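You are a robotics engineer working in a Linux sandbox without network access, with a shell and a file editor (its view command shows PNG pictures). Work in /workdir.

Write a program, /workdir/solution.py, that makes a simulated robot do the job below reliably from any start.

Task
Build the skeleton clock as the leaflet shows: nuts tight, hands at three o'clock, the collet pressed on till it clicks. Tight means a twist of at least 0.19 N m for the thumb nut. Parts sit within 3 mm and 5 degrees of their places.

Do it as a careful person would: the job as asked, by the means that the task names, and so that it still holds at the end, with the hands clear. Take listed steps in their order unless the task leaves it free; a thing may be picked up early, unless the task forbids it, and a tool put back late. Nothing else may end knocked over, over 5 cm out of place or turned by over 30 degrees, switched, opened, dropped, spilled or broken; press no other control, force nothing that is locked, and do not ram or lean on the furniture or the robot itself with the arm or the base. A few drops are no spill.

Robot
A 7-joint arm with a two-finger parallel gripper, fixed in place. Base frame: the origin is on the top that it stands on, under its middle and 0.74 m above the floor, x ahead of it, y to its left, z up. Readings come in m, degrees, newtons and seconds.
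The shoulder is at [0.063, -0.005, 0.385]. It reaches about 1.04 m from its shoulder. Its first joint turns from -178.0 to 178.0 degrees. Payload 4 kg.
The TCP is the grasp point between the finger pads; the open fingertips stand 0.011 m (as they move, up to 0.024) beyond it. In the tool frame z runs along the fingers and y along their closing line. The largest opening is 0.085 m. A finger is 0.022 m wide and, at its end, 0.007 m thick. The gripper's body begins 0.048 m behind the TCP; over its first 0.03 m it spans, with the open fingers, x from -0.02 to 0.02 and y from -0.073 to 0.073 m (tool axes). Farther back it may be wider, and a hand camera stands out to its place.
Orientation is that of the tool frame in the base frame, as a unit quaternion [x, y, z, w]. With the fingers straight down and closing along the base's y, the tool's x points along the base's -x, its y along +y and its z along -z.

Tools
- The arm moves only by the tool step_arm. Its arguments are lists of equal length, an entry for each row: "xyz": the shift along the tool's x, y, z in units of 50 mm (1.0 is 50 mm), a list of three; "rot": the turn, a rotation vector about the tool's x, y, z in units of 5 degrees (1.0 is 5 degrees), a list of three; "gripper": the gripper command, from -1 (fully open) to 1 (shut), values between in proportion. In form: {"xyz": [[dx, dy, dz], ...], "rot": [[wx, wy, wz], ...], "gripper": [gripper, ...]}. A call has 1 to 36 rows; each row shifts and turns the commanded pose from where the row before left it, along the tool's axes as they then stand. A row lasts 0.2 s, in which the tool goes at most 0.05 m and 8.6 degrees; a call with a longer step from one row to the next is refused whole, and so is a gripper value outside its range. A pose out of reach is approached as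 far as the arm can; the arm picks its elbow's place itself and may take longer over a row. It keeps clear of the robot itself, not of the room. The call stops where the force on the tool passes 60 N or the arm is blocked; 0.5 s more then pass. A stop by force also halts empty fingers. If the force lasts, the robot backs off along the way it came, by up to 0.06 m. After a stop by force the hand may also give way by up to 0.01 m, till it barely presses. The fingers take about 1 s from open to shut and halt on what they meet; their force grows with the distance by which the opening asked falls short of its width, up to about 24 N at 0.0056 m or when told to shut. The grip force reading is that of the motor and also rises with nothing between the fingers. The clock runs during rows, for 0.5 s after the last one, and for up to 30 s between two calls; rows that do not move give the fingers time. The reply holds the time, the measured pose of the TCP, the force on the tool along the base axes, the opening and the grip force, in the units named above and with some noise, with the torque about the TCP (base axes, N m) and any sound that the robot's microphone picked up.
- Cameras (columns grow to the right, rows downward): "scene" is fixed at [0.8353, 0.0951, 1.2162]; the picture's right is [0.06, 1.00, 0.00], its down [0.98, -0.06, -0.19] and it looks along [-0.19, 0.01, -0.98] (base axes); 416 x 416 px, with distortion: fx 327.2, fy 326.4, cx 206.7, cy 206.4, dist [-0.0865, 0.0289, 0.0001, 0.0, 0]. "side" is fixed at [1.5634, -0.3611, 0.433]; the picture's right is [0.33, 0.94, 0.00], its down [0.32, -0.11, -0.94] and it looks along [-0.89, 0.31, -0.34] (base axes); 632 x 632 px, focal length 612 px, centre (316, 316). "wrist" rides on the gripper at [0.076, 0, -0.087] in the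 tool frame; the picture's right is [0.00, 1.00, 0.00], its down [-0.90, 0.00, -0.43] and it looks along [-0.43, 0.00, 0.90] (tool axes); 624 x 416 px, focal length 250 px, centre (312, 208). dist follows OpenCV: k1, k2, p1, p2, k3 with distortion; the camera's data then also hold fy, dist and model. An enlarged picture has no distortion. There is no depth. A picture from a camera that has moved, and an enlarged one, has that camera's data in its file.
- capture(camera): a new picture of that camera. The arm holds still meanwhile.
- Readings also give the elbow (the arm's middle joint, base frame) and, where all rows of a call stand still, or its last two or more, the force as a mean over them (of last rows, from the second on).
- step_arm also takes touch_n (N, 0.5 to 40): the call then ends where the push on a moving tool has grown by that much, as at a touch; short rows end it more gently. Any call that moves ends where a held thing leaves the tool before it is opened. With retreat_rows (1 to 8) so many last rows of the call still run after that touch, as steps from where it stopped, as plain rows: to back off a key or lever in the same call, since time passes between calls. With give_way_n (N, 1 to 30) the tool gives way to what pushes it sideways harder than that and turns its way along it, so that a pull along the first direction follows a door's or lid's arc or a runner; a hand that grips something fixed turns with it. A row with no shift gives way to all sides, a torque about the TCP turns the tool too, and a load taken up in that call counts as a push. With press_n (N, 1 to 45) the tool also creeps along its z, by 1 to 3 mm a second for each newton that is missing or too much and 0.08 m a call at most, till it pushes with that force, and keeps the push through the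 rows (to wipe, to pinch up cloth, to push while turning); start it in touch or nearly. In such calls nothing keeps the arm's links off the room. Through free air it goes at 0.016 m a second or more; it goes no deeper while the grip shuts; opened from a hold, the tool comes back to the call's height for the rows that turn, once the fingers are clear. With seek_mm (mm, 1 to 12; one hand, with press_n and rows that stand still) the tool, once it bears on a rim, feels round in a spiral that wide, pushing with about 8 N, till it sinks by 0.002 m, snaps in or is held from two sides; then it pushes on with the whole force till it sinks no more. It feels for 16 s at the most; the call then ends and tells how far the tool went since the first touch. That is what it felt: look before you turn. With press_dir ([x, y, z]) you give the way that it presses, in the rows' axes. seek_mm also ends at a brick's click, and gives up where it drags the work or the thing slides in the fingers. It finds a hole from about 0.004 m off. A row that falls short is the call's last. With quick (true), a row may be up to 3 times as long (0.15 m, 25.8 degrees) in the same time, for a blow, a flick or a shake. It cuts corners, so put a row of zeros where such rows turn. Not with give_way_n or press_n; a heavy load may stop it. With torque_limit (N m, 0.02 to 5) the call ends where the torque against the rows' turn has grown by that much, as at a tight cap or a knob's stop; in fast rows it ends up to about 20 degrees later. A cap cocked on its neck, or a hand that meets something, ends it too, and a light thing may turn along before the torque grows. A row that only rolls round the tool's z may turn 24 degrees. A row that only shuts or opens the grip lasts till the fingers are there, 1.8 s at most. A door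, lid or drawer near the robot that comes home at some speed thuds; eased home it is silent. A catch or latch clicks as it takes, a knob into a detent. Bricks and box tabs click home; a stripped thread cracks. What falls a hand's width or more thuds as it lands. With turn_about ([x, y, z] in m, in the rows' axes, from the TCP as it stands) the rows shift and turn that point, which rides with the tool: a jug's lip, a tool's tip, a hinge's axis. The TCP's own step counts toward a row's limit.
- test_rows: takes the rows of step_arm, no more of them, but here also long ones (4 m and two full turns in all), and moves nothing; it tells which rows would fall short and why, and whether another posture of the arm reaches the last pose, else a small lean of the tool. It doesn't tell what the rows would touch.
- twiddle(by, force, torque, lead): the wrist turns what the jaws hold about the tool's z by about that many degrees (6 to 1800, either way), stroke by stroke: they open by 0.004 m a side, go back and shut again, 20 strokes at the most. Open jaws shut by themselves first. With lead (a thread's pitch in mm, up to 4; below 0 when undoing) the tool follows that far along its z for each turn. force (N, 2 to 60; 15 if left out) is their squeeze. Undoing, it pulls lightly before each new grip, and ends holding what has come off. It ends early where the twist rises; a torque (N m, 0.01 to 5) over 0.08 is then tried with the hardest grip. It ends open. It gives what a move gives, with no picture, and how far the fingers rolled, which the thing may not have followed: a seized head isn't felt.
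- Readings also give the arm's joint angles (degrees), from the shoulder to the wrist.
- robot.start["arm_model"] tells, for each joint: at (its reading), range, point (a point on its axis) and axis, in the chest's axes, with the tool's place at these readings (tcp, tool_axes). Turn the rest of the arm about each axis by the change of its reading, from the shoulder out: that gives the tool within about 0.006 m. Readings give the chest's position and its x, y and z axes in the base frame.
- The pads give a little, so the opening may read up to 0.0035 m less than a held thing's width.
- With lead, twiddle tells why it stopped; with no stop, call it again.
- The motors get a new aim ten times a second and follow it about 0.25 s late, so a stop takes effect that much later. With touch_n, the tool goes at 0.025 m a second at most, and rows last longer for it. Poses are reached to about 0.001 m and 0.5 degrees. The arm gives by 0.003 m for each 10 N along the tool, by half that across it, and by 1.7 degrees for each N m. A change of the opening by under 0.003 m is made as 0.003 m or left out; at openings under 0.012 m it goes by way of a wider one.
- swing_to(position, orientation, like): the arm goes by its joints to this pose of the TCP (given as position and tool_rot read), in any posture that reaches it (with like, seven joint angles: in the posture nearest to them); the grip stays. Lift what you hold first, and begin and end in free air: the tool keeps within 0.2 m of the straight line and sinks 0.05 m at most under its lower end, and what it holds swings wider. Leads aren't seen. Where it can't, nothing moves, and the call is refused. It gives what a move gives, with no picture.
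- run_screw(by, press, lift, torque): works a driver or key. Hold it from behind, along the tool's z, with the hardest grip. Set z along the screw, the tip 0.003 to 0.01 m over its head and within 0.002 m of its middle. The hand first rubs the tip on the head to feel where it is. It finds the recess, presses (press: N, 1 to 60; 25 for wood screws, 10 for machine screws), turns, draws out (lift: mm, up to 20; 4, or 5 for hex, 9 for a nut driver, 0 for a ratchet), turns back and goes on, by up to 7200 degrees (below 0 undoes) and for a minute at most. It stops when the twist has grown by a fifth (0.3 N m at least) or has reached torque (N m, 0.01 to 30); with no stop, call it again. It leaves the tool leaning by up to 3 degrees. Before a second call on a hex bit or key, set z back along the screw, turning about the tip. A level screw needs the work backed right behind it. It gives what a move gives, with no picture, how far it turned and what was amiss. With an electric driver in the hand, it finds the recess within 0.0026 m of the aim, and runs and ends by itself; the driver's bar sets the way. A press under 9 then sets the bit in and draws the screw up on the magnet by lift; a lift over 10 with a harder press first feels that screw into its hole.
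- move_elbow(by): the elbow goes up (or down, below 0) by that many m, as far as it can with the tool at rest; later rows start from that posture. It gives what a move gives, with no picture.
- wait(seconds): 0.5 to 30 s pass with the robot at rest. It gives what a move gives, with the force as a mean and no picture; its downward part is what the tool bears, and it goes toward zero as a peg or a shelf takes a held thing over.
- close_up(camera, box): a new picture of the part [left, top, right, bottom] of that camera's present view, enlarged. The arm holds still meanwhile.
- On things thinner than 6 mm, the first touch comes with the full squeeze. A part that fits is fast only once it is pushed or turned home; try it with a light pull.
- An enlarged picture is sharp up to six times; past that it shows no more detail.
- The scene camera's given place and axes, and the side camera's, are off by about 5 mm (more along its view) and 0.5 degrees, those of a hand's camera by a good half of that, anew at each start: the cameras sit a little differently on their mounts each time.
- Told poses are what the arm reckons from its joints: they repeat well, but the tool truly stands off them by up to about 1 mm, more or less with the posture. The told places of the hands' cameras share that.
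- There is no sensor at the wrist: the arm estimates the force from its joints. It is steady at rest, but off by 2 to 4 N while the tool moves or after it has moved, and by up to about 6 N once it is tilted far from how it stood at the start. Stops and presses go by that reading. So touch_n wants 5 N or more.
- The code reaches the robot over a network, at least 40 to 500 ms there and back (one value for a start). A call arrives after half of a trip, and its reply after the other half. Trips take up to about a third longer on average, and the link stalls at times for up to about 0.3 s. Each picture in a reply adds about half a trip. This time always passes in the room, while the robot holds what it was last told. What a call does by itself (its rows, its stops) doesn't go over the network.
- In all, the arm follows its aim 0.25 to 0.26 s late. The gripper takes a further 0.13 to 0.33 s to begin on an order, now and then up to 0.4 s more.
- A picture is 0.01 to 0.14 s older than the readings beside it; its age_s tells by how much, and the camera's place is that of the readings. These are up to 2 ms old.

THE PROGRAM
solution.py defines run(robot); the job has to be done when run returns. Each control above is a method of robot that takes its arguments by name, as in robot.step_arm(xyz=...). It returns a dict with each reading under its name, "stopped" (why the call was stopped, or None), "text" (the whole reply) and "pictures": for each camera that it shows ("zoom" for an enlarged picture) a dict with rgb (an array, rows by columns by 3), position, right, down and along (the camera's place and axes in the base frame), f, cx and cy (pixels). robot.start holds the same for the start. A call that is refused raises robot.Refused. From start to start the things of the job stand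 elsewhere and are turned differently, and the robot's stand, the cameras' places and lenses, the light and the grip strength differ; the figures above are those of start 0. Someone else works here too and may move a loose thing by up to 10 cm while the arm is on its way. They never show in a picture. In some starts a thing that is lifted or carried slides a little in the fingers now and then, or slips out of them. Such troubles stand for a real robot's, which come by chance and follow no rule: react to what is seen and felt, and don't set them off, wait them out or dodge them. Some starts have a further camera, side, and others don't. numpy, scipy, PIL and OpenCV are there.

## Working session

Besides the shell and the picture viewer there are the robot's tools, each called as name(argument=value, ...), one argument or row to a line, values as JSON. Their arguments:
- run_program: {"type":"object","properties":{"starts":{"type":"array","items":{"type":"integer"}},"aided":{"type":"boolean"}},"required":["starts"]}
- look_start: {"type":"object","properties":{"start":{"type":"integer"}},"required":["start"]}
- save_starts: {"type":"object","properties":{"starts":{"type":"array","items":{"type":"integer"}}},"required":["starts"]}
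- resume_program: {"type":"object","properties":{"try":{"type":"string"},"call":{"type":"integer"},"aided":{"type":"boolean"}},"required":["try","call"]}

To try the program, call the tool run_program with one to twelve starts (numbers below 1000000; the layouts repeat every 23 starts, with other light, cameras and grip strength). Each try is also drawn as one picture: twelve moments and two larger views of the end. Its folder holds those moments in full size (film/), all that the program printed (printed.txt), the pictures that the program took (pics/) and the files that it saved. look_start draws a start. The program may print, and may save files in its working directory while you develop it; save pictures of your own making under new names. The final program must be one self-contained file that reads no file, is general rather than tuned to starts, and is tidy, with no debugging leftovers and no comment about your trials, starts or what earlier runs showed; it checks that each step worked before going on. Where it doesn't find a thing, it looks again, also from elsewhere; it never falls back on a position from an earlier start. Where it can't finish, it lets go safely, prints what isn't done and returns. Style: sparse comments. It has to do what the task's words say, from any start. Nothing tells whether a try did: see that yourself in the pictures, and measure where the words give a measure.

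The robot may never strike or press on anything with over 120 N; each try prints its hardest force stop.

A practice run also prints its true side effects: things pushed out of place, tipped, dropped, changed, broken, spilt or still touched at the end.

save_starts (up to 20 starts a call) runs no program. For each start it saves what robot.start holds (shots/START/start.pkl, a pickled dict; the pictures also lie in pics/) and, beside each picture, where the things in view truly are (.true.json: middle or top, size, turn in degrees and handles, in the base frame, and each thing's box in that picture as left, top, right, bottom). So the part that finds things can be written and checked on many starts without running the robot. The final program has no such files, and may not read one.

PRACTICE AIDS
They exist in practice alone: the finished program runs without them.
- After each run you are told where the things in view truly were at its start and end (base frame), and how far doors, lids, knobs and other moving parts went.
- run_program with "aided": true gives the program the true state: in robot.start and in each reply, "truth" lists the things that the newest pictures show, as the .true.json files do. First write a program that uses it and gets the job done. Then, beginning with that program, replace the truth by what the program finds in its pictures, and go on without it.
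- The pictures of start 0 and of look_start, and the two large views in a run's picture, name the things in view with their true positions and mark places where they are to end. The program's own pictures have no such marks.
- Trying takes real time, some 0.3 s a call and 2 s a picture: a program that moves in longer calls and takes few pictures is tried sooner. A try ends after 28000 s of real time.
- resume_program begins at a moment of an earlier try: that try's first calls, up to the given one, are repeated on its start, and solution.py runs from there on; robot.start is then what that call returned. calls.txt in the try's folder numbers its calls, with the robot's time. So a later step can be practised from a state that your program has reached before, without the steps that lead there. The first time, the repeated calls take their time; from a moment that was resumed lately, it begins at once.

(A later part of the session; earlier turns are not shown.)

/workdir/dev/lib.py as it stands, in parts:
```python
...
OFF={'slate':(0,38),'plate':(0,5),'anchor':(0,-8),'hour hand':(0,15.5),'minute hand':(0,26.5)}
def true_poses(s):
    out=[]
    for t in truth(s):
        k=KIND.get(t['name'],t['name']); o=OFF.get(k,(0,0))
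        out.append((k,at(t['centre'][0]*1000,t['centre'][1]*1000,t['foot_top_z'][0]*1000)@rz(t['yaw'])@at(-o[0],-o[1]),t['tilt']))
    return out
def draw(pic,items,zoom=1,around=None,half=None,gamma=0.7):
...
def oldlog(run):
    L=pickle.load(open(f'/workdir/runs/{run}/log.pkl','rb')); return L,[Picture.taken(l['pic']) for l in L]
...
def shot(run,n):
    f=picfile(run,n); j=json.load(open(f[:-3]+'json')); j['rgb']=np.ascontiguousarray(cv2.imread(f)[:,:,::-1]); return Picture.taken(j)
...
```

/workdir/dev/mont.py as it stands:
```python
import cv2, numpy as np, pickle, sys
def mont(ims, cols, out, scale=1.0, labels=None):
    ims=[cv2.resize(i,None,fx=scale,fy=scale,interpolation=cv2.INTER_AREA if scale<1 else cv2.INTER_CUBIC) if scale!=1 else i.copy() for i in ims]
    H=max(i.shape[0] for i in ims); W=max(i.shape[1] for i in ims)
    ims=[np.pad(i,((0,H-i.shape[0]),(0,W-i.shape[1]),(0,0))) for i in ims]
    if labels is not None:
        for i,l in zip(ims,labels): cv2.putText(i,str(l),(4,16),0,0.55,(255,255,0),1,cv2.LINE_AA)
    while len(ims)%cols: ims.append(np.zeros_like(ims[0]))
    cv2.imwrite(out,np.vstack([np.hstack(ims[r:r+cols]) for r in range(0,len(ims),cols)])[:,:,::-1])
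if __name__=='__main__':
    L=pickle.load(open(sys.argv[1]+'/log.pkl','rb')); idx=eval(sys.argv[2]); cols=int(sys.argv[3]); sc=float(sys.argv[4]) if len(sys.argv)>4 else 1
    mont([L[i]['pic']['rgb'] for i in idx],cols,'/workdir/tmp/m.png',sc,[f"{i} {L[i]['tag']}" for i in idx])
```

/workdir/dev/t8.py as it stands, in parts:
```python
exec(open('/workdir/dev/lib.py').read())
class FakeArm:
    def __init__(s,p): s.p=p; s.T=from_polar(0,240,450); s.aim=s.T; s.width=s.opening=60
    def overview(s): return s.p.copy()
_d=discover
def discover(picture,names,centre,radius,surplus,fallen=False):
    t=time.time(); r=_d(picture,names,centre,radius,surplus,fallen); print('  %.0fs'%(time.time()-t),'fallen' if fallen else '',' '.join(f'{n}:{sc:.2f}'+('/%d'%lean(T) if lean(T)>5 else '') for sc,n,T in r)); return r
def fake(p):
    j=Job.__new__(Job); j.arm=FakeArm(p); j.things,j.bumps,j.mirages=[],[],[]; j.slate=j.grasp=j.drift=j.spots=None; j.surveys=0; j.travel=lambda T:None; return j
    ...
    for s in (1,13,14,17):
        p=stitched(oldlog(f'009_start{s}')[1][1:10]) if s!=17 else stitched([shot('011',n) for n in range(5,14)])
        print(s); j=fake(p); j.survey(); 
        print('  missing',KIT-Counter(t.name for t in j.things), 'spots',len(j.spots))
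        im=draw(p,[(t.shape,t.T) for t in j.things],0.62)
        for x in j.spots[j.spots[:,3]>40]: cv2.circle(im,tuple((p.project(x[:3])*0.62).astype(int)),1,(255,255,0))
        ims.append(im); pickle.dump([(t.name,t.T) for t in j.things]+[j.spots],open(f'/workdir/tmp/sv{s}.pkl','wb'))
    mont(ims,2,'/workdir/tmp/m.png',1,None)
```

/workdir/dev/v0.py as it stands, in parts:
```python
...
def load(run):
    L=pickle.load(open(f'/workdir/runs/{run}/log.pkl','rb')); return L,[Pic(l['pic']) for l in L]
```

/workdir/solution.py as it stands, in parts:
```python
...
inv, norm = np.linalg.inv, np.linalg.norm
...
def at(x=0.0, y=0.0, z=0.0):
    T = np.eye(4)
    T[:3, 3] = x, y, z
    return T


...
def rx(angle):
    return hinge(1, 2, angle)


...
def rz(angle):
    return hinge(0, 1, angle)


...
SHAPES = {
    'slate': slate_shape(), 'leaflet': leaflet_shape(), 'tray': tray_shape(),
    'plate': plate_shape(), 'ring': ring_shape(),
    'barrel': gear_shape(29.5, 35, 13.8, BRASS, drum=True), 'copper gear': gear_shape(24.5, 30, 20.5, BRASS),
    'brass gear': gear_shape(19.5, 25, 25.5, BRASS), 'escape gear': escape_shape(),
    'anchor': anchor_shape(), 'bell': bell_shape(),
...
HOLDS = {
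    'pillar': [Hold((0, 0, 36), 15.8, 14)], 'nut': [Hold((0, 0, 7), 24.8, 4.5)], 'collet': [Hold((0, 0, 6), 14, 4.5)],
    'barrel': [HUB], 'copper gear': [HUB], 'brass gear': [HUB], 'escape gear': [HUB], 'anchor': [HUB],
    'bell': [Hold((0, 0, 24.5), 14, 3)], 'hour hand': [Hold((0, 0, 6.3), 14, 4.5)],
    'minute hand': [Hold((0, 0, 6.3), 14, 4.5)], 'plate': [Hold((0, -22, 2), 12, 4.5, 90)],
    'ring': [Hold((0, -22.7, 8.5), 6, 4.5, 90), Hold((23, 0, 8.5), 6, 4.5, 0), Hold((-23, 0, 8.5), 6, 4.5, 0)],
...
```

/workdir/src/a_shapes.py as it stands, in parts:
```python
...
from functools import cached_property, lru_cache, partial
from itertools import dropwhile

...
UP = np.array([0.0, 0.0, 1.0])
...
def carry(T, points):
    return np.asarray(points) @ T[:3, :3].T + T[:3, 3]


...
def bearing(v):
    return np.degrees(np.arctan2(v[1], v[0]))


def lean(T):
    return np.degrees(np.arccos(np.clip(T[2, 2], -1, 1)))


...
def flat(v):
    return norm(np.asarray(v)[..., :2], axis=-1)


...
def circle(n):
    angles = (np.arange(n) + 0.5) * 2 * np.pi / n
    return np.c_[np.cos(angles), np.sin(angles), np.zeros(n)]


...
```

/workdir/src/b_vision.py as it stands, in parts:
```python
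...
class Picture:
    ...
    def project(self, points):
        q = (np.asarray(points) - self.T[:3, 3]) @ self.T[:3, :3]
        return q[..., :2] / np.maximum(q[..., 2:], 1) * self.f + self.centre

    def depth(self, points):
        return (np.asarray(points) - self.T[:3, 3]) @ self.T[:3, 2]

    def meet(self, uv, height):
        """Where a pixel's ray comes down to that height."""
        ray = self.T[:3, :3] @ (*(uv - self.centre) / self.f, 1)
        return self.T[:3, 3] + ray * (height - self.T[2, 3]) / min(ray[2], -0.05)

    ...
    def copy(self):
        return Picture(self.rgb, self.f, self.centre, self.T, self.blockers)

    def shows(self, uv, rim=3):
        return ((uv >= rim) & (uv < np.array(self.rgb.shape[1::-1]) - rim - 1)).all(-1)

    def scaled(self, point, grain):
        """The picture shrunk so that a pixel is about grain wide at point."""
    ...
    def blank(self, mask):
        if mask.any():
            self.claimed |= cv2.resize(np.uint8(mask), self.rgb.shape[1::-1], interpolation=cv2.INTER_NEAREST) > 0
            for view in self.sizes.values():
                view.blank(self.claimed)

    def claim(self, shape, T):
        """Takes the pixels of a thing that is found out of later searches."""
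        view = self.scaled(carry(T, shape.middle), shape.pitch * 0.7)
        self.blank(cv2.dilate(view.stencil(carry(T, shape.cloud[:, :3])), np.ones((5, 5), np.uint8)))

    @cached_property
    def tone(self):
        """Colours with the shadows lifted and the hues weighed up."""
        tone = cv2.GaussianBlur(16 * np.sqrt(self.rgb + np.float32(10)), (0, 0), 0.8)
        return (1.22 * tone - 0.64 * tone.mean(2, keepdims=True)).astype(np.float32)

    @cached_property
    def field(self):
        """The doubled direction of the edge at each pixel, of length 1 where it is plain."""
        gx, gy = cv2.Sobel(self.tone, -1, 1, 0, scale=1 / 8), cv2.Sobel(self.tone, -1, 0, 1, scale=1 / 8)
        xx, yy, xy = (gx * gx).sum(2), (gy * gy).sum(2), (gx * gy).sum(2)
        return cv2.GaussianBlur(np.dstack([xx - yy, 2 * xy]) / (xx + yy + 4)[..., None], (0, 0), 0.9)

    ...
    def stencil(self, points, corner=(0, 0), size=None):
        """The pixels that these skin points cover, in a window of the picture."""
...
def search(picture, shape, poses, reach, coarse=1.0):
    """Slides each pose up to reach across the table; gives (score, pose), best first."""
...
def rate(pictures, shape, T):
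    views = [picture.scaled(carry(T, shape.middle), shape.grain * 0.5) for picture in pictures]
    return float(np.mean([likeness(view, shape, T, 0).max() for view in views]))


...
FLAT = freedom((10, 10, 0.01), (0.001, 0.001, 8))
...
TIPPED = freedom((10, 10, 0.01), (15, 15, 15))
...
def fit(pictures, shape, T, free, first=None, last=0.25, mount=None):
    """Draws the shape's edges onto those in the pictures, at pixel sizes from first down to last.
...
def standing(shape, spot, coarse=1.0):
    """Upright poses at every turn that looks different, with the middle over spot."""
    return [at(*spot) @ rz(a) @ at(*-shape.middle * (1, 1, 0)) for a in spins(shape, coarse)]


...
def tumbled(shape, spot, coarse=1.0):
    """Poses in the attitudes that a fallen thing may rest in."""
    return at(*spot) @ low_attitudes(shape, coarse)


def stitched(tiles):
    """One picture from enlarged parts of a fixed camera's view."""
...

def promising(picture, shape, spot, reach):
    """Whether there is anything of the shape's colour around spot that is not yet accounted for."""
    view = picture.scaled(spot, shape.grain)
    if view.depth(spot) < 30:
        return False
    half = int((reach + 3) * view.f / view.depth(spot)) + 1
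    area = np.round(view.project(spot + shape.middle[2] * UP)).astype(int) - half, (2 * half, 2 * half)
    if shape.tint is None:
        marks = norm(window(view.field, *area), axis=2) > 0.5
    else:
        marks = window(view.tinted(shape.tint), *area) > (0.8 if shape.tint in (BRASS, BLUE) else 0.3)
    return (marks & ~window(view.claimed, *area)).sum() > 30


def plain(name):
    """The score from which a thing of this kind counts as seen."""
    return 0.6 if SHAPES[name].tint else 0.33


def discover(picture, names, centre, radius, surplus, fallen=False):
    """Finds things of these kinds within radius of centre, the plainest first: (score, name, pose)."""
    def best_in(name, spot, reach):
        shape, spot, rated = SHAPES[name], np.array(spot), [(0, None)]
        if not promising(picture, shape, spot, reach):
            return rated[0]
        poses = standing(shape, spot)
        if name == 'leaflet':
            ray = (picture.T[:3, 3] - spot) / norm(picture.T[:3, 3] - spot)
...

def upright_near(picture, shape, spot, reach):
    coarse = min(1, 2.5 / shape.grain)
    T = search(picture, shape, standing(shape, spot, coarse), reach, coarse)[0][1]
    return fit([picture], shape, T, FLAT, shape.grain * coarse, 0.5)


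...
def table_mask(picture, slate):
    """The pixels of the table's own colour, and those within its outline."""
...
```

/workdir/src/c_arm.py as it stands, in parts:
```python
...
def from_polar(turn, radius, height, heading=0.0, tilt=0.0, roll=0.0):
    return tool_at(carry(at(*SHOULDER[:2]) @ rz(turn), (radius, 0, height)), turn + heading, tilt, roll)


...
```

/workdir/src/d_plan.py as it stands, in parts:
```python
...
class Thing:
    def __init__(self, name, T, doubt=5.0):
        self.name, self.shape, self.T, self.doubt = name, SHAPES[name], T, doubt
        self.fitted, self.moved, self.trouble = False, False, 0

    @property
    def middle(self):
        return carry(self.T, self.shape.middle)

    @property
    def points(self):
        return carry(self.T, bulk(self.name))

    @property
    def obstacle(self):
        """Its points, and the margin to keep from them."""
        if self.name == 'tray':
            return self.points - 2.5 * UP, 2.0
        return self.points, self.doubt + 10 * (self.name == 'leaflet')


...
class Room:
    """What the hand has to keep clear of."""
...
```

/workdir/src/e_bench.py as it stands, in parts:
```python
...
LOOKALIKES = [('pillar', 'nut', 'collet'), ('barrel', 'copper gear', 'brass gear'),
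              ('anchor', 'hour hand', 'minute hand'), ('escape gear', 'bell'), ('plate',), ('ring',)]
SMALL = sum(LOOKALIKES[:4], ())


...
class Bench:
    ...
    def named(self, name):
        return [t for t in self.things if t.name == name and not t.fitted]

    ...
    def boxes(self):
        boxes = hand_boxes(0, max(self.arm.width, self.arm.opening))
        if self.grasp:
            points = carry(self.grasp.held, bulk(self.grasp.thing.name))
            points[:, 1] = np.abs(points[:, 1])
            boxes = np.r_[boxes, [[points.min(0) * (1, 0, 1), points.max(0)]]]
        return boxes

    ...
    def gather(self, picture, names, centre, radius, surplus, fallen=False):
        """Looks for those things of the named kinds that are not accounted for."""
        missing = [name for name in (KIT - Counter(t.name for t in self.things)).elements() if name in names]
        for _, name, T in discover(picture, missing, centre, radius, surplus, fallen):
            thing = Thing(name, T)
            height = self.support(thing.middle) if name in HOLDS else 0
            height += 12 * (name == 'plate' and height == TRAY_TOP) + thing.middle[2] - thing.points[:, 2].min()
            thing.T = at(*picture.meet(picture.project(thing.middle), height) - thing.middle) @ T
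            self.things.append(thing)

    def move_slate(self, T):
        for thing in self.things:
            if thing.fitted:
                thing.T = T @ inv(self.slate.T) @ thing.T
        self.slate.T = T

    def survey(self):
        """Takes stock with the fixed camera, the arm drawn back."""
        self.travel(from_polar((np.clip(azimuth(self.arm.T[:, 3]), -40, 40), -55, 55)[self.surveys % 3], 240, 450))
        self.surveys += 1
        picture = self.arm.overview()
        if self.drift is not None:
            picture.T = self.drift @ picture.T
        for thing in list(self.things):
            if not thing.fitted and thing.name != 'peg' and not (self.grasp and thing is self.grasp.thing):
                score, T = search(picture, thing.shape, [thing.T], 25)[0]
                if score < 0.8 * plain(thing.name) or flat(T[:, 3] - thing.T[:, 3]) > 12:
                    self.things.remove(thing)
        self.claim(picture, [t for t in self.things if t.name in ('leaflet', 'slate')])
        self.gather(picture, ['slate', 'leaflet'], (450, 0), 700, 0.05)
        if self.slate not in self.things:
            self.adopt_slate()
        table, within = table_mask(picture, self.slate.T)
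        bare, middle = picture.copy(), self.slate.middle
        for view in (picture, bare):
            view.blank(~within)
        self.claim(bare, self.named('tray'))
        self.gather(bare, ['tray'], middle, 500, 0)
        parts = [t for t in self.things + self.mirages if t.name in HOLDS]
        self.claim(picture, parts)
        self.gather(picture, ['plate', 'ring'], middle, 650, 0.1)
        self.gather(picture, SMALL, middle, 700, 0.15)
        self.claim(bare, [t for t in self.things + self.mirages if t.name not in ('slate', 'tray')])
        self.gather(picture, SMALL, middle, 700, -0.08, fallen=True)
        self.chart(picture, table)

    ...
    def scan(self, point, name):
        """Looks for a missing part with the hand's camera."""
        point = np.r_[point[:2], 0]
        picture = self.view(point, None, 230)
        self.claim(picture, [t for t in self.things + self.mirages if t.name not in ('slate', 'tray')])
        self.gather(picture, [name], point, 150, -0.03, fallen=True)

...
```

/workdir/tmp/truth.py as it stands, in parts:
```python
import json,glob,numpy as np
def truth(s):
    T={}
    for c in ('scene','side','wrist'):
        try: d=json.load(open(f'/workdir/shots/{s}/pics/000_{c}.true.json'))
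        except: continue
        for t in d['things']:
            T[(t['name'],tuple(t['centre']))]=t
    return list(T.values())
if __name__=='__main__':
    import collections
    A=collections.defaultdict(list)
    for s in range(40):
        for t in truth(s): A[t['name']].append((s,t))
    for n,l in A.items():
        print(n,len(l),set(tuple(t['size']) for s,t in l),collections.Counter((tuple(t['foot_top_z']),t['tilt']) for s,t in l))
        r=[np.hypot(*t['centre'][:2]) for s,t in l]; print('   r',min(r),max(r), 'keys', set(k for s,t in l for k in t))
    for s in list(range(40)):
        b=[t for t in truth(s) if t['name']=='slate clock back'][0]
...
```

```bash
cd /workdir; python3 - <<'EOF'
s=open('src/b_vision.py').read()
a=s.index('def discover('); b=s.index('def upright_near')
new='''def likeliest(picture, name, spot, reach, fallen):
    """The score and the pose of what is most like that kind of thing near spot."""
    shape, spot, rated = SHAPES[name], np.array(spot), [(0, None)]
    if not promising(picture, shape, spot, reach):
        return rated[0]
    poses = standing(shape, spot)
    if name == 'leaflet':
        ray = (picture.T[:3, 3] - spot) / norm(picture.T[:3, 3] - spot)
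        poses = [T for T in poses if (T @ rx(60))[:3, 2] @ ray > 0.25]
    trials = [(pair, FLAT, 1.0) for pair in search(picture, shape, poses, reach + 2)[:2]]
    if fallen and trials and shape.radius < 50:
        trials += [(pair, TIPPED, 1.6) for pair in search(picture, shape, tumbled(shape, spot, 1.8), reach + 2, 1.4)[:4]]
    for (score, T), free, coarse in trials:
        if score > 0.5 * plain(name):
            T = fit([picture], shape, T, free, shape.grain * coarse, shape.grain / 3)
            whole = picture.shows(picture.project(carry(T, shape.cloud[::9, :3]))).mean()
            rated.append((rate([picture], shape, T) * whole - 0.04 * (free is TIPPED), T))
    return max(rated, key=lambda pair: pair[0])


def discover(picture, names, centre, radius, surplus, fallen=False):
    """Finds things of these kinds within radius of centre, the plainest first: (score, name, pose)."""
    def evidence(cell):
        return (cells[cell][0] - plain(cell[0]) - surplus) * np.sqrt(SHAPES[cell[0]].radius)

    cells, grid = {}, at(centre[0], centre[1], 7) @ rz(bearing(picture.T[:2, 0]))
    for name in sorted(set(names)):
        reach = min(int(np.clip(35 * SHAPES[name].grain, 35, 160)), int(0.2 * max(picture.depth(grid[:3, 3]), 60)))
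        count = (radius + reach - 1) // (2 * reach)
        for x, y in 2 * reach * (np.indices((2 * count + 1,) * 2).reshape(2, -1).T - count):
            cell = name, tuple(carry(grid, (x, y, 0))), reach
            if np.hypot(x, y) < radius + reach:
                cells[cell] = likeliest(picture, *cell, False)
        for cell in sorted((cell for cell in cells if cell[0] == name), key=evidence)[-7:] * fallen:
            cells[cell] = likeliest(picture, *cell, True)
    names, found = list(names), []
    while cells and evidence(max(cells, key=evidence)) > 0:
        name = max(cells, key=evidence)[0]
        score, T = cells[max(cells, key=evidence)]
        found.append((score, name, T))
        names.remove(name)
        picture.claim(SHAPES[name], T)
        for cell, (_, other) in list(cells.items()):
            if cell[0] not in names:
                del cells[cell]
            elif other is not None and flat(other[:, 3] - T[:, 3]) < SHAPES[name].radius + SHAPES[cell[0]].radius + 30:
                cells[cell] = likeliest(picture, *cell, lean(other) > 1)
    return found


'''
open('src/b_vision.py','w').write(s[:a]+new+s[b:])
s=open('src/e_bench.py').read()
s=s.replace("""        self.claim(bare, [t for t in self.things + self.mirages if t.name not in ('slate', 'tray')])
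""","")
open('src/e_bench.py','w').write(s)
EOF
timeout -s INT 500 python3 -u dev/t8.py 2>&1 | tail -40 | cut -c1-400
```

```text
1
  7s  leaflet:1.17 slate:1.05
  2s  tray:1.08 tray:1.04
  9s  ring:1.26 plate:1.03
  15s  minute hand:1.14 hour hand:1.14 barrel:0.98 bell:0.73 anchor:0.99 collet:1.13 nut:1.05 pillar:0.97 pillar:0.95 pillar:0.95 nut:1.01 nut:1.01 copper gear:0.91 nut:0.97 brass gear:0.90 pillar:0.87
  17s fallen escape gear:0.65/77
  missing Counter() spots 453
13
  5s  leaflet:1.28 slate:1.09
  2s  tray:1.12 tray:1.07
  8s  ring:1.25 plate:1.00
  16s  minute hand:1.12 bell:0.76 barrel:0.97 nut:1.01 anchor:0.92 nut:1.00 nut:1.00 copper gear:0.91 collet:0.98 pillar:0.88 pillar:0.87 nut:0.89 hour hand:0.84 escape gear:0.57 pillar:0.80
  10s fallen 
  missing Counter({'pillar': 1, 'brass gear': 1}) spots 459
14
  5s  leaflet:1.23 slate:1.12
  2s  tray:1.08 tray:1.01
  8s  ring:1.23 plate:1.02
  13s  minute hand:1.18 hour hand:1.19 barrel:0.98 anchor:0.99 nut:1.07 nut:1.07 nut:1.06 copper gear:0.95 nut:1.04 bell:0.68 pillar:0.94 collet:1.02 brass gear:0.89 pillar:0.87 pillar:0.85 escape gear:0.57
  1s fallen pillar:0.73
  missing Counter() spots 451
17
  5s  leaflet:1.27 slate:1.11
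  1s  tray:1.05 tray:1.03
  5s  ring:1.24 plate:1.05
  13s  minute hand:1.03 bell:0.73 barrel:0.97 hour hand:1.02 collet:1.12 anchor:0.95 nut:1.04 nut:1.03 nut:1.02 copper gear:0.89 nut:0.96 pillar:0.89 pillar:0.89 pillar:0.81
  18s fallen escape gear:0.65/68 pillar:0.68
  missing Counter({'brass gear': 1}) spots 401
```

View /workdir/tmp/m.png

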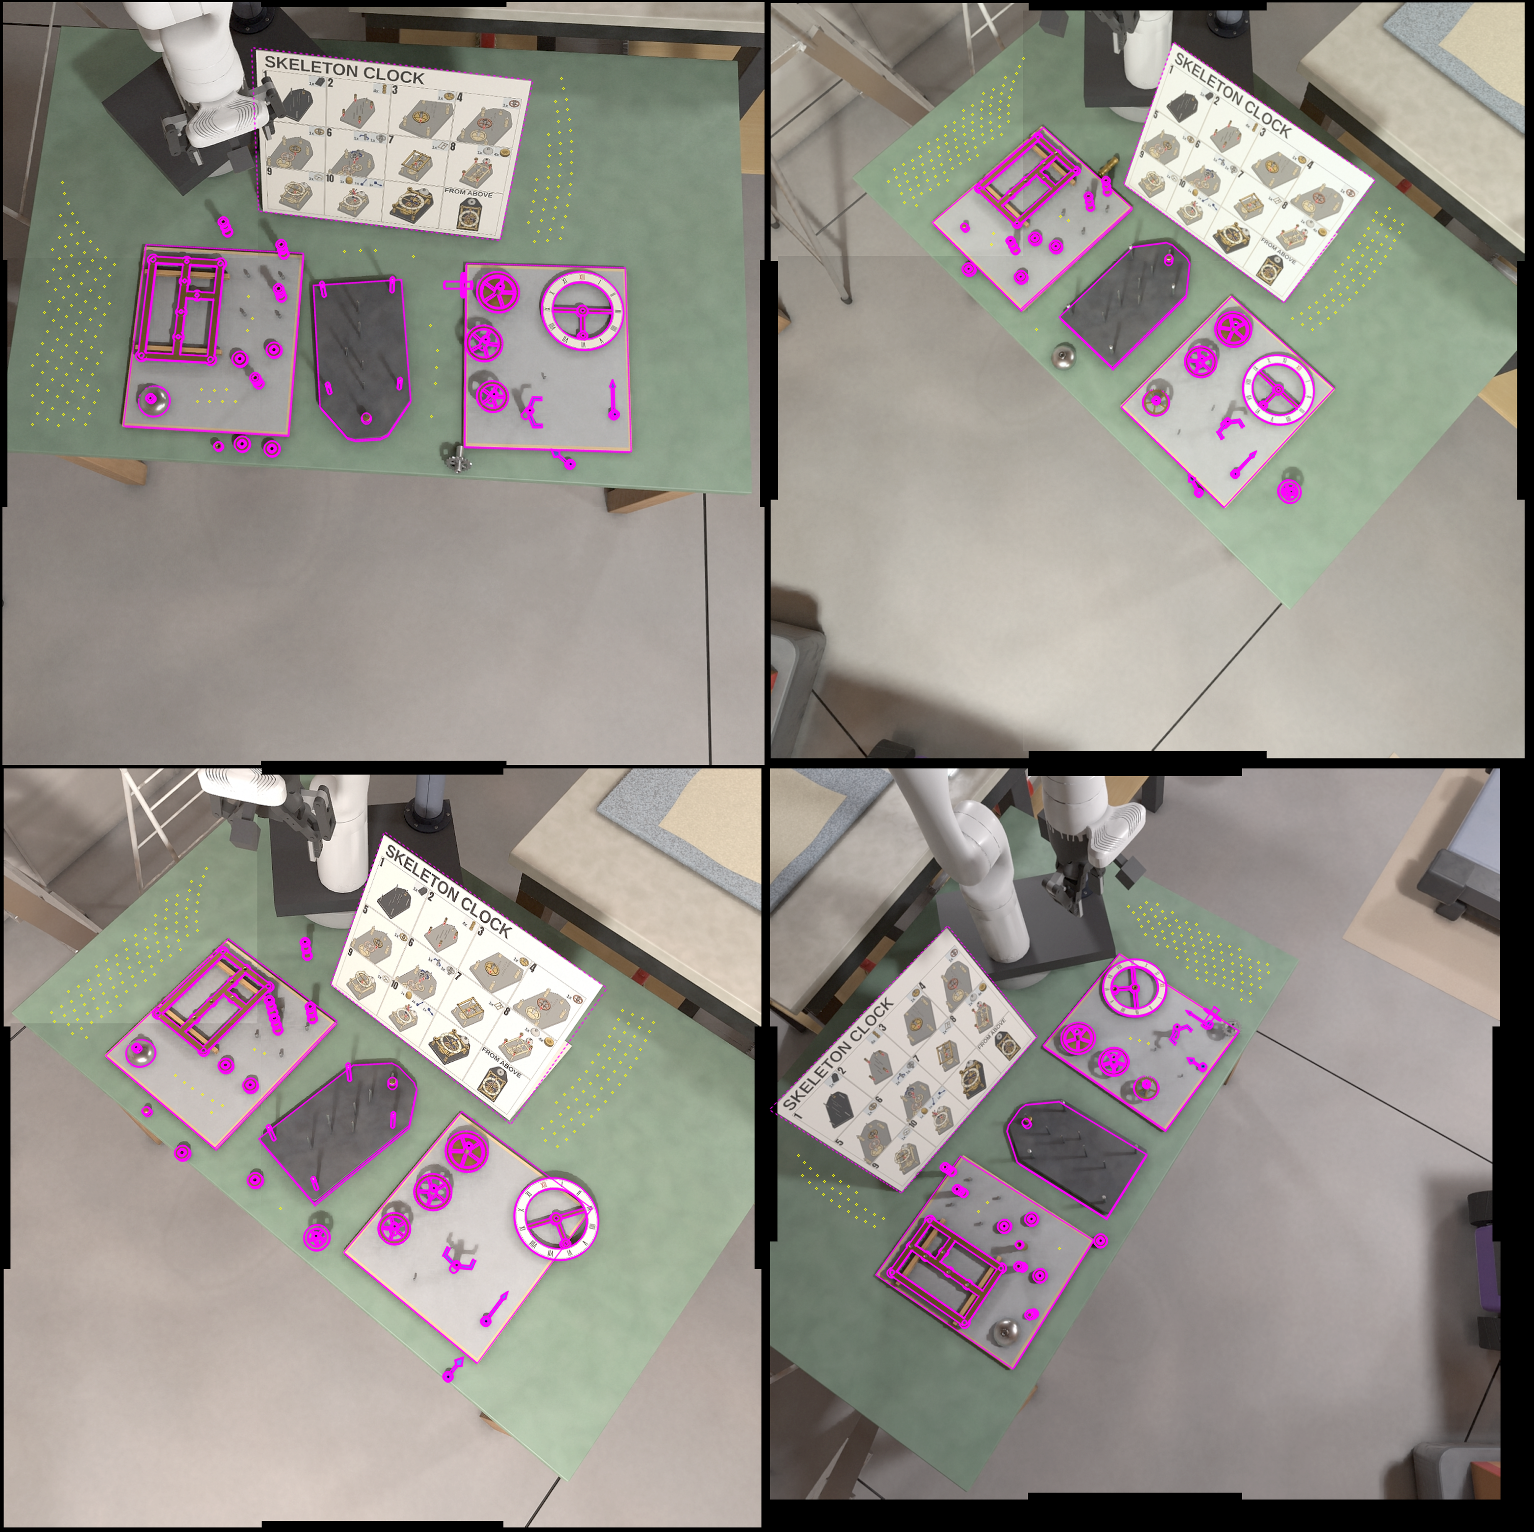

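```bash
cd /workdir; python3 - <<'EOF'
def sub(f,a,b,n=1):
    s=open(f).read(); assert a in s,(f,a); open(f,'w').write(s.replace(a,b,n))
sub('src/b_vision.py','''def promising(''','''def bare_ground(picture, point):
    """The pixels that are far from any unclaimed patch that stands out from its surroundings."""
    view = picture.scaled(point, 2.0)
    ground = cv2.medianBlur(view.rgb, 55)
    odd = norm(np.log((view.rgb + np.float32(8)) / (ground + np.float32(8))), axis=2) > 0.4
    odd = cv2.morphologyEx(np.uint8(odd & ~view.claimed), cv2.MORPH_OPEN, np.ones((4, 4), np.uint8))
    return cv2.distanceTransform(1 - odd, cv2.DIST_L2, 3) > 6


def promising(''')
sub('src/e_bench.py','''        self.gather(picture, SMALL, middle, 700, 0.15)
        self.gather(picture, SMALL, middle, 700, -0.08, fallen=True)
''','''        self.gather(picture, [name for name in SMALL if SHAPES[name].tint], middle, 700, 0.15)
        picture.blank(bare_ground(picture, middle))
        self.gather(picture, SMALL, middle, 700, 0.15)
        self.gather(picture, SMALL, middle, 700, -0.08, fallen=True)
''')
sub('src/e_bench.py','''        self.gather(picture, [name], point, 150''','''        picture.blank(bare_ground(picture, point))
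        self.gather(picture, [name], point, 150''')
s=open('dev/t8.py').read()
s=s.replace("        im=draw(","""        for k,T,tilt in true_poses(s):
            if k in HOLDS:
                m=carry(T,SHAPES[k].middle); d=min([flat(t.middle-m) for t in j.named(k)]+[999])
                if d>22: print('  OFF',k,'%.0f'%d,'tilt',tilt)
        im=draw(""").replace("ims.append(im);","ims.append(im[:520]);")
s=s.replace("def overview(s): return s.p.copy()","def overview(s): s.last=s.p.copy(); return s.last").replace("        for x in j.spots","        im[cv2.resize(np.uint8(j.arm.last.claimed),im.shape[1::-1])>0]//=2\n        for x in j.spots")
open('dev/t8.py','w').write(s)
EOF
timeout -s INT 500 python3 -u dev/t8.py 2>&1 | grep -v -e leaflet -e tray -e ring: | cut -c1-300
```

```text
1
  9s  minute hand:1.14 hour hand:1.14 barrel:0.98 anchor:0.99 collet:1.13 nut:1.05 pillar:0.97 pillar:0.95 pillar:0.95 nut:1.01 nut:1.01 copper gear:0.91 nut:0.97 brass gear:0.90 pillar:0.87
  3s  bell:0.69
  16s fallen escape gear:0.66/77
  missing Counter() spots 453
  OFF escape gear 296 tilt 67
13
  10s  minute hand:1.12 barrel:0.97 nut:1.01 anchor:0.92 nut:1.00 nut:1.00 copper gear:0.91 brass gear:0.89 collet:0.98 pillar:0.88 pillar:0.87 nut:0.89 hour hand:0.84 pillar:0.80
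  2s  bell:0.69
  15s fallen escape gear:0.68/106
  missing Counter({'pillar': 1}) spots 458
  OFF pillar 51 tilt 90
  OFF escape gear 819 tilt 0
14
  8s  minute hand:1.18 hour hand:1.19 barrel:0.98 anchor:0.99 nut:1.07 nut:1.07 nut:1.06 copper gear:0.95 nut:1.04 pillar:0.94 collet:1.02 brass gear:0.89 pillar:0.87 pillar:0.85
  3s  bell:0.63
  17s fallen escape gear:0.60/90 pillar:0.73
  missing Counter() spots 444
  OFF escape gear 136 tilt 0
17
  7s  minute hand:1.03 barrel:0.97 hour hand:1.02 collet:1.12 anchor:0.95 nut:1.04 nut:1.03 nut:1.02 copper gear:0.89 nut:0.96 pillar:0.89 pillar:0.89 brass gear:0.88 pillar:0.81
  3s  
  20s fallen bell:0.68/146 escape gear:0.61/95 pillar:0.68
  missing Counter() spots 400
  OFF pillar 32 tilt 0
  OFF escape gear 278 tilt 0
```

View /workdir/tmp/m.png

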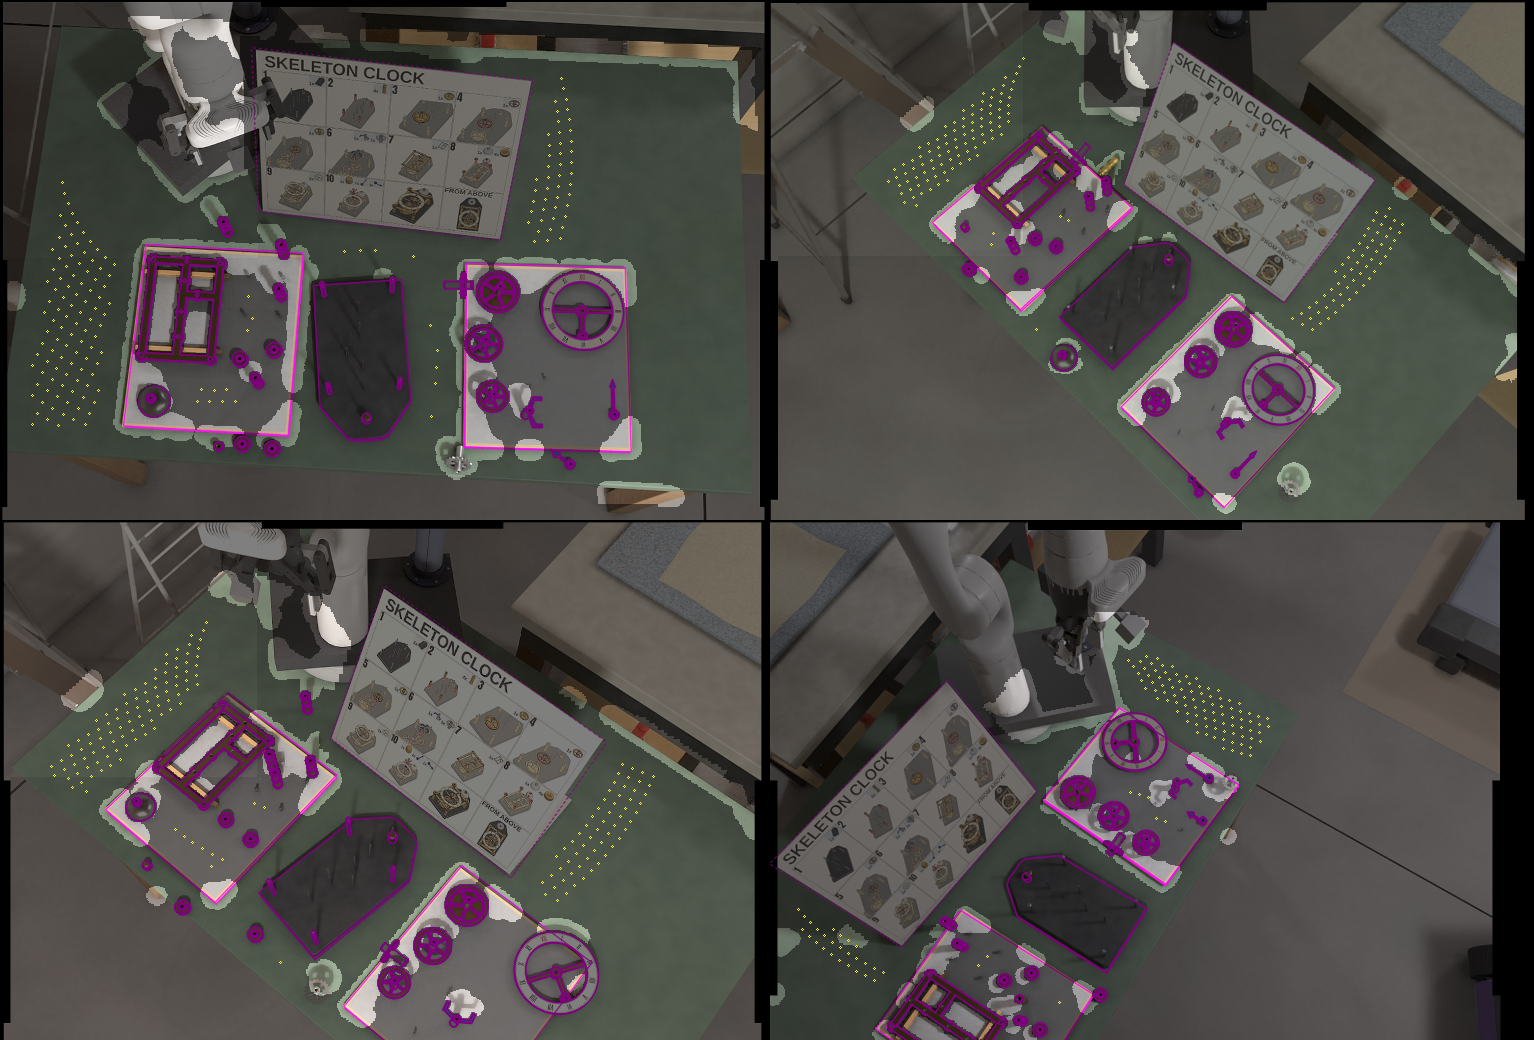

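```bash
cd /workdir; cat > dev/t9.py <<'EOF'
exec(open('/workdir/dev/lib.py').read())
ims=[]
for s in (1,13,14,17):
    p=stitched(oldlog(f'009_start{s}')[1][1:10]) if s!=17 else stitched([shot('011',n) for n in range(5,14)])
    L=pickle.load(open(f'/workdir/tmp/sv{s}.pkl','rb'))[:-1]
    slate=[T for n,T in L if n=='slate'][0]
    p.blank(~table_mask(p,slate)[1])
    for n,T in L:
        if n not in('tray','bell','escape gear'): p.claim(SHAPES[n],T)
    v=p.scaled(slate[:3,3],1.3)
    gx,gy=cv2.Sobel(v.tone,-1,1,0,scale=1/8),cv2.Sobel(v.tone,-1,0,1,scale=1/8)
    B=lambda a:cv2.GaussianBlur(a.sum(2)*~v.claimed,(0,0),2.0)
    xx,yy,xy=B(gx*gx),B(gy*gy),B(gx*gy)
    lo=(xx+yy)/2-np.sqrt(((xx-yy)/2)**2+xy**2)
    c=cv2.GaussianBlur(np.sqrt(np.maximum(lo,0))*~v.claimed,(0,0),7)
    im=(v.rgb*np.where(v.claimed,0.4,1)[...,None]).astype(np.uint8); out=[]
    for k in range(8):
        y,x=np.unravel_index(c.argmax(),c.shape); out.append(c[y,x]); cv2.putText(im,'%d'%k,(int(x)+12,int(y)),0,0.9,(255,0,0),2); cv2.circle(im,(int(x),int(y)),14,(255,0,0),2); cv2.circle(c,(int(x),int(y)),25,0,-1)
    print(s,v.rgb.shape,np.array(out)); k=750/im.shape[1]; ims.append(cv2.resize(im,None,fx=k,fy=k,interpolation=cv2.INTER_AREA)[:620])
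mont(ims,2,'/workdir/tmp/m.png',1,None)
EOF
python3 dev/t9.py
```

```text
1 (981, 982, 3) [5.71 4.87 4.7  4.15 3.9  3.68 3.31 3.06]
13 (1226, 1226, 3) [5.1  4.66 4.01 3.58 3.43 3.35 2.45 2.42]
14 (977, 978, 3) [5.49 5.15 4.33 2.99 2.6  2.48 2.42 2.35]
17 (1186, 1186, 3) [4.8  4.22 3.54 3.43 3.35 3.15 3.12 2.64]
```

View /workdir/tmp/m.png

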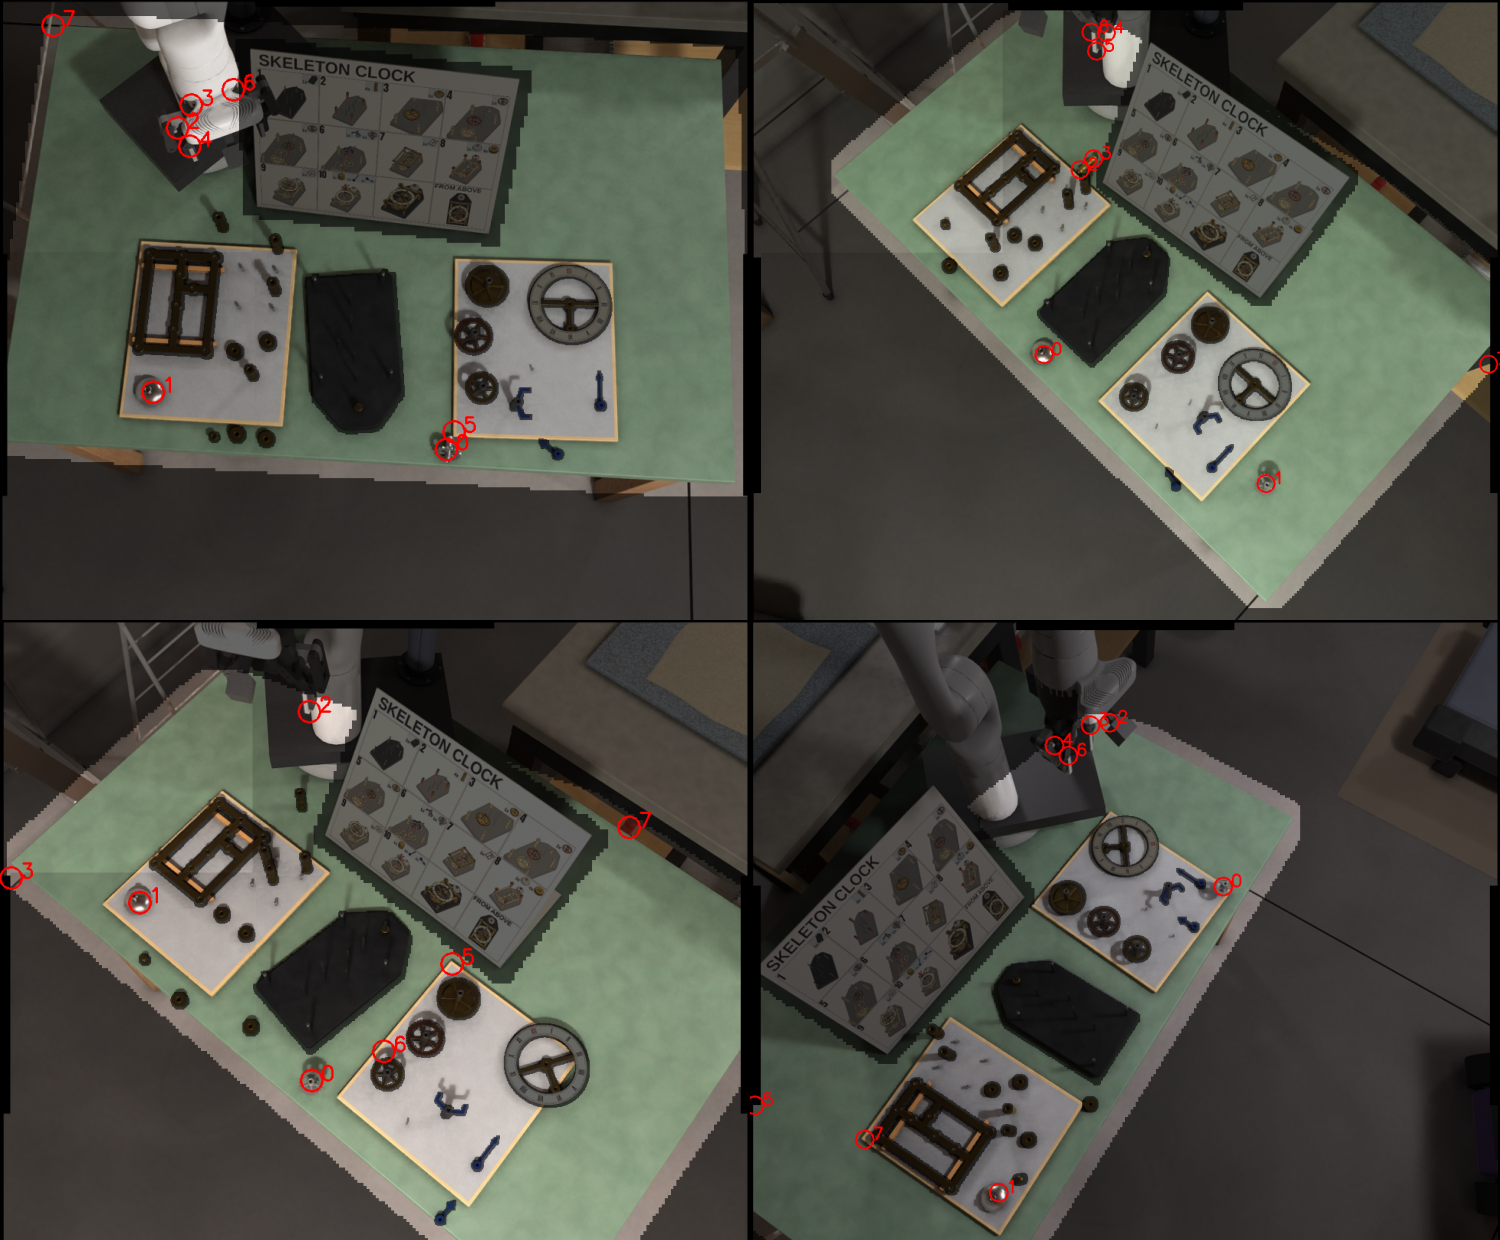

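```bash
cd /workdir; python3 - <<'EOF'
def sub(f,a,b,n=1):
    s=open(f).read(); assert a in s,(f,a); open(f,'w').write(s.replace(a,b,n))
s=open('src/b_vision.py').read()
a=s.index('def bare_ground('); b=s.index('def promising(')
s=s[:a]+s[b:]
a=s.index('def discover('); b=s.index('def upright_near')
new='''def grid_cells(picture, names, centre, radius):
    """Where to look for upright things within radius of centre: (name, spot, reach, weight)."""
    grid = at(centre[0], centre[1], 7) @ rz(bearing(picture.T[:2, 0]))
    for name in sorted(set(names)):
        reach = int(np.clip(35 * SHAPES[name].grain, 35, 160))
        count = (radius + reach - 1) // (2 * reach)
        for x, y in 2 * reach * (np.indices((2 * count + 1,) * 2).reshape(2, -1).T - count):
            if np.hypot(x, y) < radius + reach:
                yield name, tuple(carry(grid, (x, y, 0))), reach, 1.0


def busy_cells(picture, names, centre, radius):
    """Where to look for things however they lie: the unclaimed patches that are richest in corners."""
    view = picture.scaled(centre, 1.3)
    gx, gy = view.gradients
    xx, yy, xy = (cv2.GaussianBlur(a.sum(2) * ~view.claimed, (0, 0), 2) for a in (gx * gx, gy * gy, gx * gy))
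    corners = np.sqrt(np.maximum((xx + yy) / 2 - np.hypot((xx - yy) / 2, xy), 0))
    busy, peaks = cv2.GaussianBlur(corners * ~view.claimed, (0, 0), 7), []
    while names and len(peaks) < 6 and busy.max() > 1:
        v, u = np.unravel_index(busy.argmax(), busy.shape)
        spot = view.meet(np.array([u, v]), 22) - 15 * UP
        if flat(spot - centre) < radius:
            peaks.append(busy[v, u])
            for name in sorted(set(names)):
                yield name, tuple(spot), 24, (peaks[-1] / peaks[0]) ** (0.2 if SHAPES[name].tint else 1)
        cv2.circle(busy, (int(u), int(v)), 20, 0, -1)


def discover(picture, names, cells, surplus, fallen=False):
    """Finds things of these kinds in the cells, the plainest first: (score, name, pose)."""
    def evidence(cell):
        return (cells[cell][0] * cell[3] - plain(cell[0]) - surplus) * np.sqrt(SHAPES[cell[0]].radius)

    cells, names, found = {cell: likeliest(picture, *cell[:3], fallen) for cell in cells}, list(names), []
    while cells and evidence(max(cells, key=evidence)) > 0:
        name = max(cells, key=evidence)[0]
        score, T = cells[max(cells, key=evidence)]
        found.append((score, name, T))
        names.remove(name)
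        picture.claim(SHAPES[name], T)
        for cell, (_, other) in list(cells.items()):
            if cell[0] not in names:
                del cells[cell]
            elif other is not None and flat(other[:, 3] - T[:, 3]) < SHAPES[name].radius + SHAPES[cell[0]].radius + 30:
                cells[cell] = likeliest(picture, *cell[:3], fallen)
    return found


'''
open('src/b_vision.py','w').write(s[:a]+new+s[b:])
sub('src/b_vision.py','''    @cached_property
    def field(self):
        """The doubled direction of the edge at each pixel, of length 1 where it is plain."""
        gx, gy = cv2.Sobel(self.tone, -1, 1, 0, scale=1 / 8), cv2.Sobel(self.tone, -1, 0, 1, scale=1 / 8)
''','''    @property
    def gradients(self):
        return cv2.Sobel(self.tone, -1, 1, 0, scale=1 / 8), cv2.Sobel(self.tone, -1, 0, 1, scale=1 / 8)

    @cached_property
    def field(self):
        """The doubled direction of the edge at each pixel, of length 1 where it is plain."""
        gx, gy = self.gradients
''')
sub('src/b_vision.py','''        self.blank(cv2.dilate(view.stencil(carry(T, shape.cloud[:, :3])), np.ones((5, 5), np.uint8)))
''','''        self.blank(cv2.dilate(view.stencil(carry(T, shape.cloud[:, :3])), np.ones((5, 5) if shape.pitch < 3 else (2, 2), np.uint8)))

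    def claim_hull(self, points):
        hull = cv2.convexHull(np.int32(np.clip(self.project(points), -9999, 9999)))
        self.blank(cv2.fillConvexPoly(np.zeros(self.claimed.shape, np.uint8), hull, 1))
''')
sub('src/e_bench.py','''        self.gather(picture, [name for name in SMALL if SHAPES[name].tint], middle, 700, 0.15)
        picture.blank(bare_ground(picture, middle))
        self.gather(picture, SMALL, middle, 700, 0.15)
        self.gather(picture, SMALL, middle, 700, -0.08, fallen=True)
''','''        self.gather(picture, TINTED, middle, 700, 0.15)
        picture.claim_hull(Room.STAND)
        self.gather_rest(picture, SMALL, middle, 700)
        self.gather(picture, TINTED, middle, 700, 0)
''')
sub('src/e_bench.py','''        picture.blank(bare_ground(picture, point))
        self.gather(picture, [name], point, 150, -0.03, fallen=True)''','''        self.gather_rest(picture, [name], point, 170)''')
sub('src/e_bench.py','''        for _, name, T in discover(picture, missing, centre, radius, surplus, fallen):
''','''        cells = (busy_cells if fallen else grid_cells)(picture, missing, centre, radius)
        for _, name, T in discover(picture, missing, cells, surplus, fallen):
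''')
sub('src/e_bench.py','''    def move_slate(self, T):''','''    def gather_rest(self, picture, names, centre, radius):
        """Looks for plain steel and for what has fallen over, wherever the hand is not in the way."""
        for low, high in self.boxes()[:5 if picture.depth(self.arm.T[:3, 3]) < 200 else None]:
            for side in (-1, 1):
                corners = np.array(list(product(*zip(low - 4, high + 4)))) * (1, side, 1)
                picture.claim_hull(carry(self.arm.T, corners))
        self.gather(picture, names, centre, radius, -0.03, fallen=True)

    def move_slate(self, T):''')
sub('src/e_bench.py',"SMALL = sum(LOOKALIKES[:4], ())\n","TINTED, SMALL = sum(LOOKALIKES[:3], ()), sum(LOOKALIKES[:4], ())\n")
sub('src/a_shapes.py',"import dropwhile","import dropwhile, product")
s=open('dev/t8.py').read()
s=s.replace("def discover(picture,names,centre,radius,surplus,fallen=False):","def discover(picture,names,cells,surplus,fallen=False):").replace("_d(picture,names,centre,radius,surplus,fallen)","_d(picture,names,cells,surplus,fallen)")
s=s.replace("        print(s); j=fake(p); j.survey();","        print(s); j=fake(p); j.arm.T=from_polar({1:30,13:0,14:-30,17:40}[s],240,450); j.survey();")
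open('dev/t8.py','w').write(s)
EOF
timeout -s INT 500 python3 -u dev/t8.py 2>&1 | grep -v -e leaflet -e tray -e ring: -e barrel: | cut -c1-300
```

```text
1
  12s fallen bell:0.85/152 escape gear:0.47/94
  0s  
  missing Counter() spots 456
  OFF escape gear 24 tilt 67
13
  15s fallen bell:0.93/165 escape gear:0.55
  0s  
  missing Counter({'pillar': 1}) spots 449
  OFF pillar 51 tilt 90
14
  12s fallen bell:0.88/165 escape gear:0.56 pillar:0.73
  0s  
  missing Counter() spots 438
17
  16s fallen bell:0.80/156 escape gear:0.56/85
  0s  
  missing Counter({'pillar': 1}) spots 409
  OFF pillar 32 tilt 0
  OFF escape gear 701 tilt 0
```

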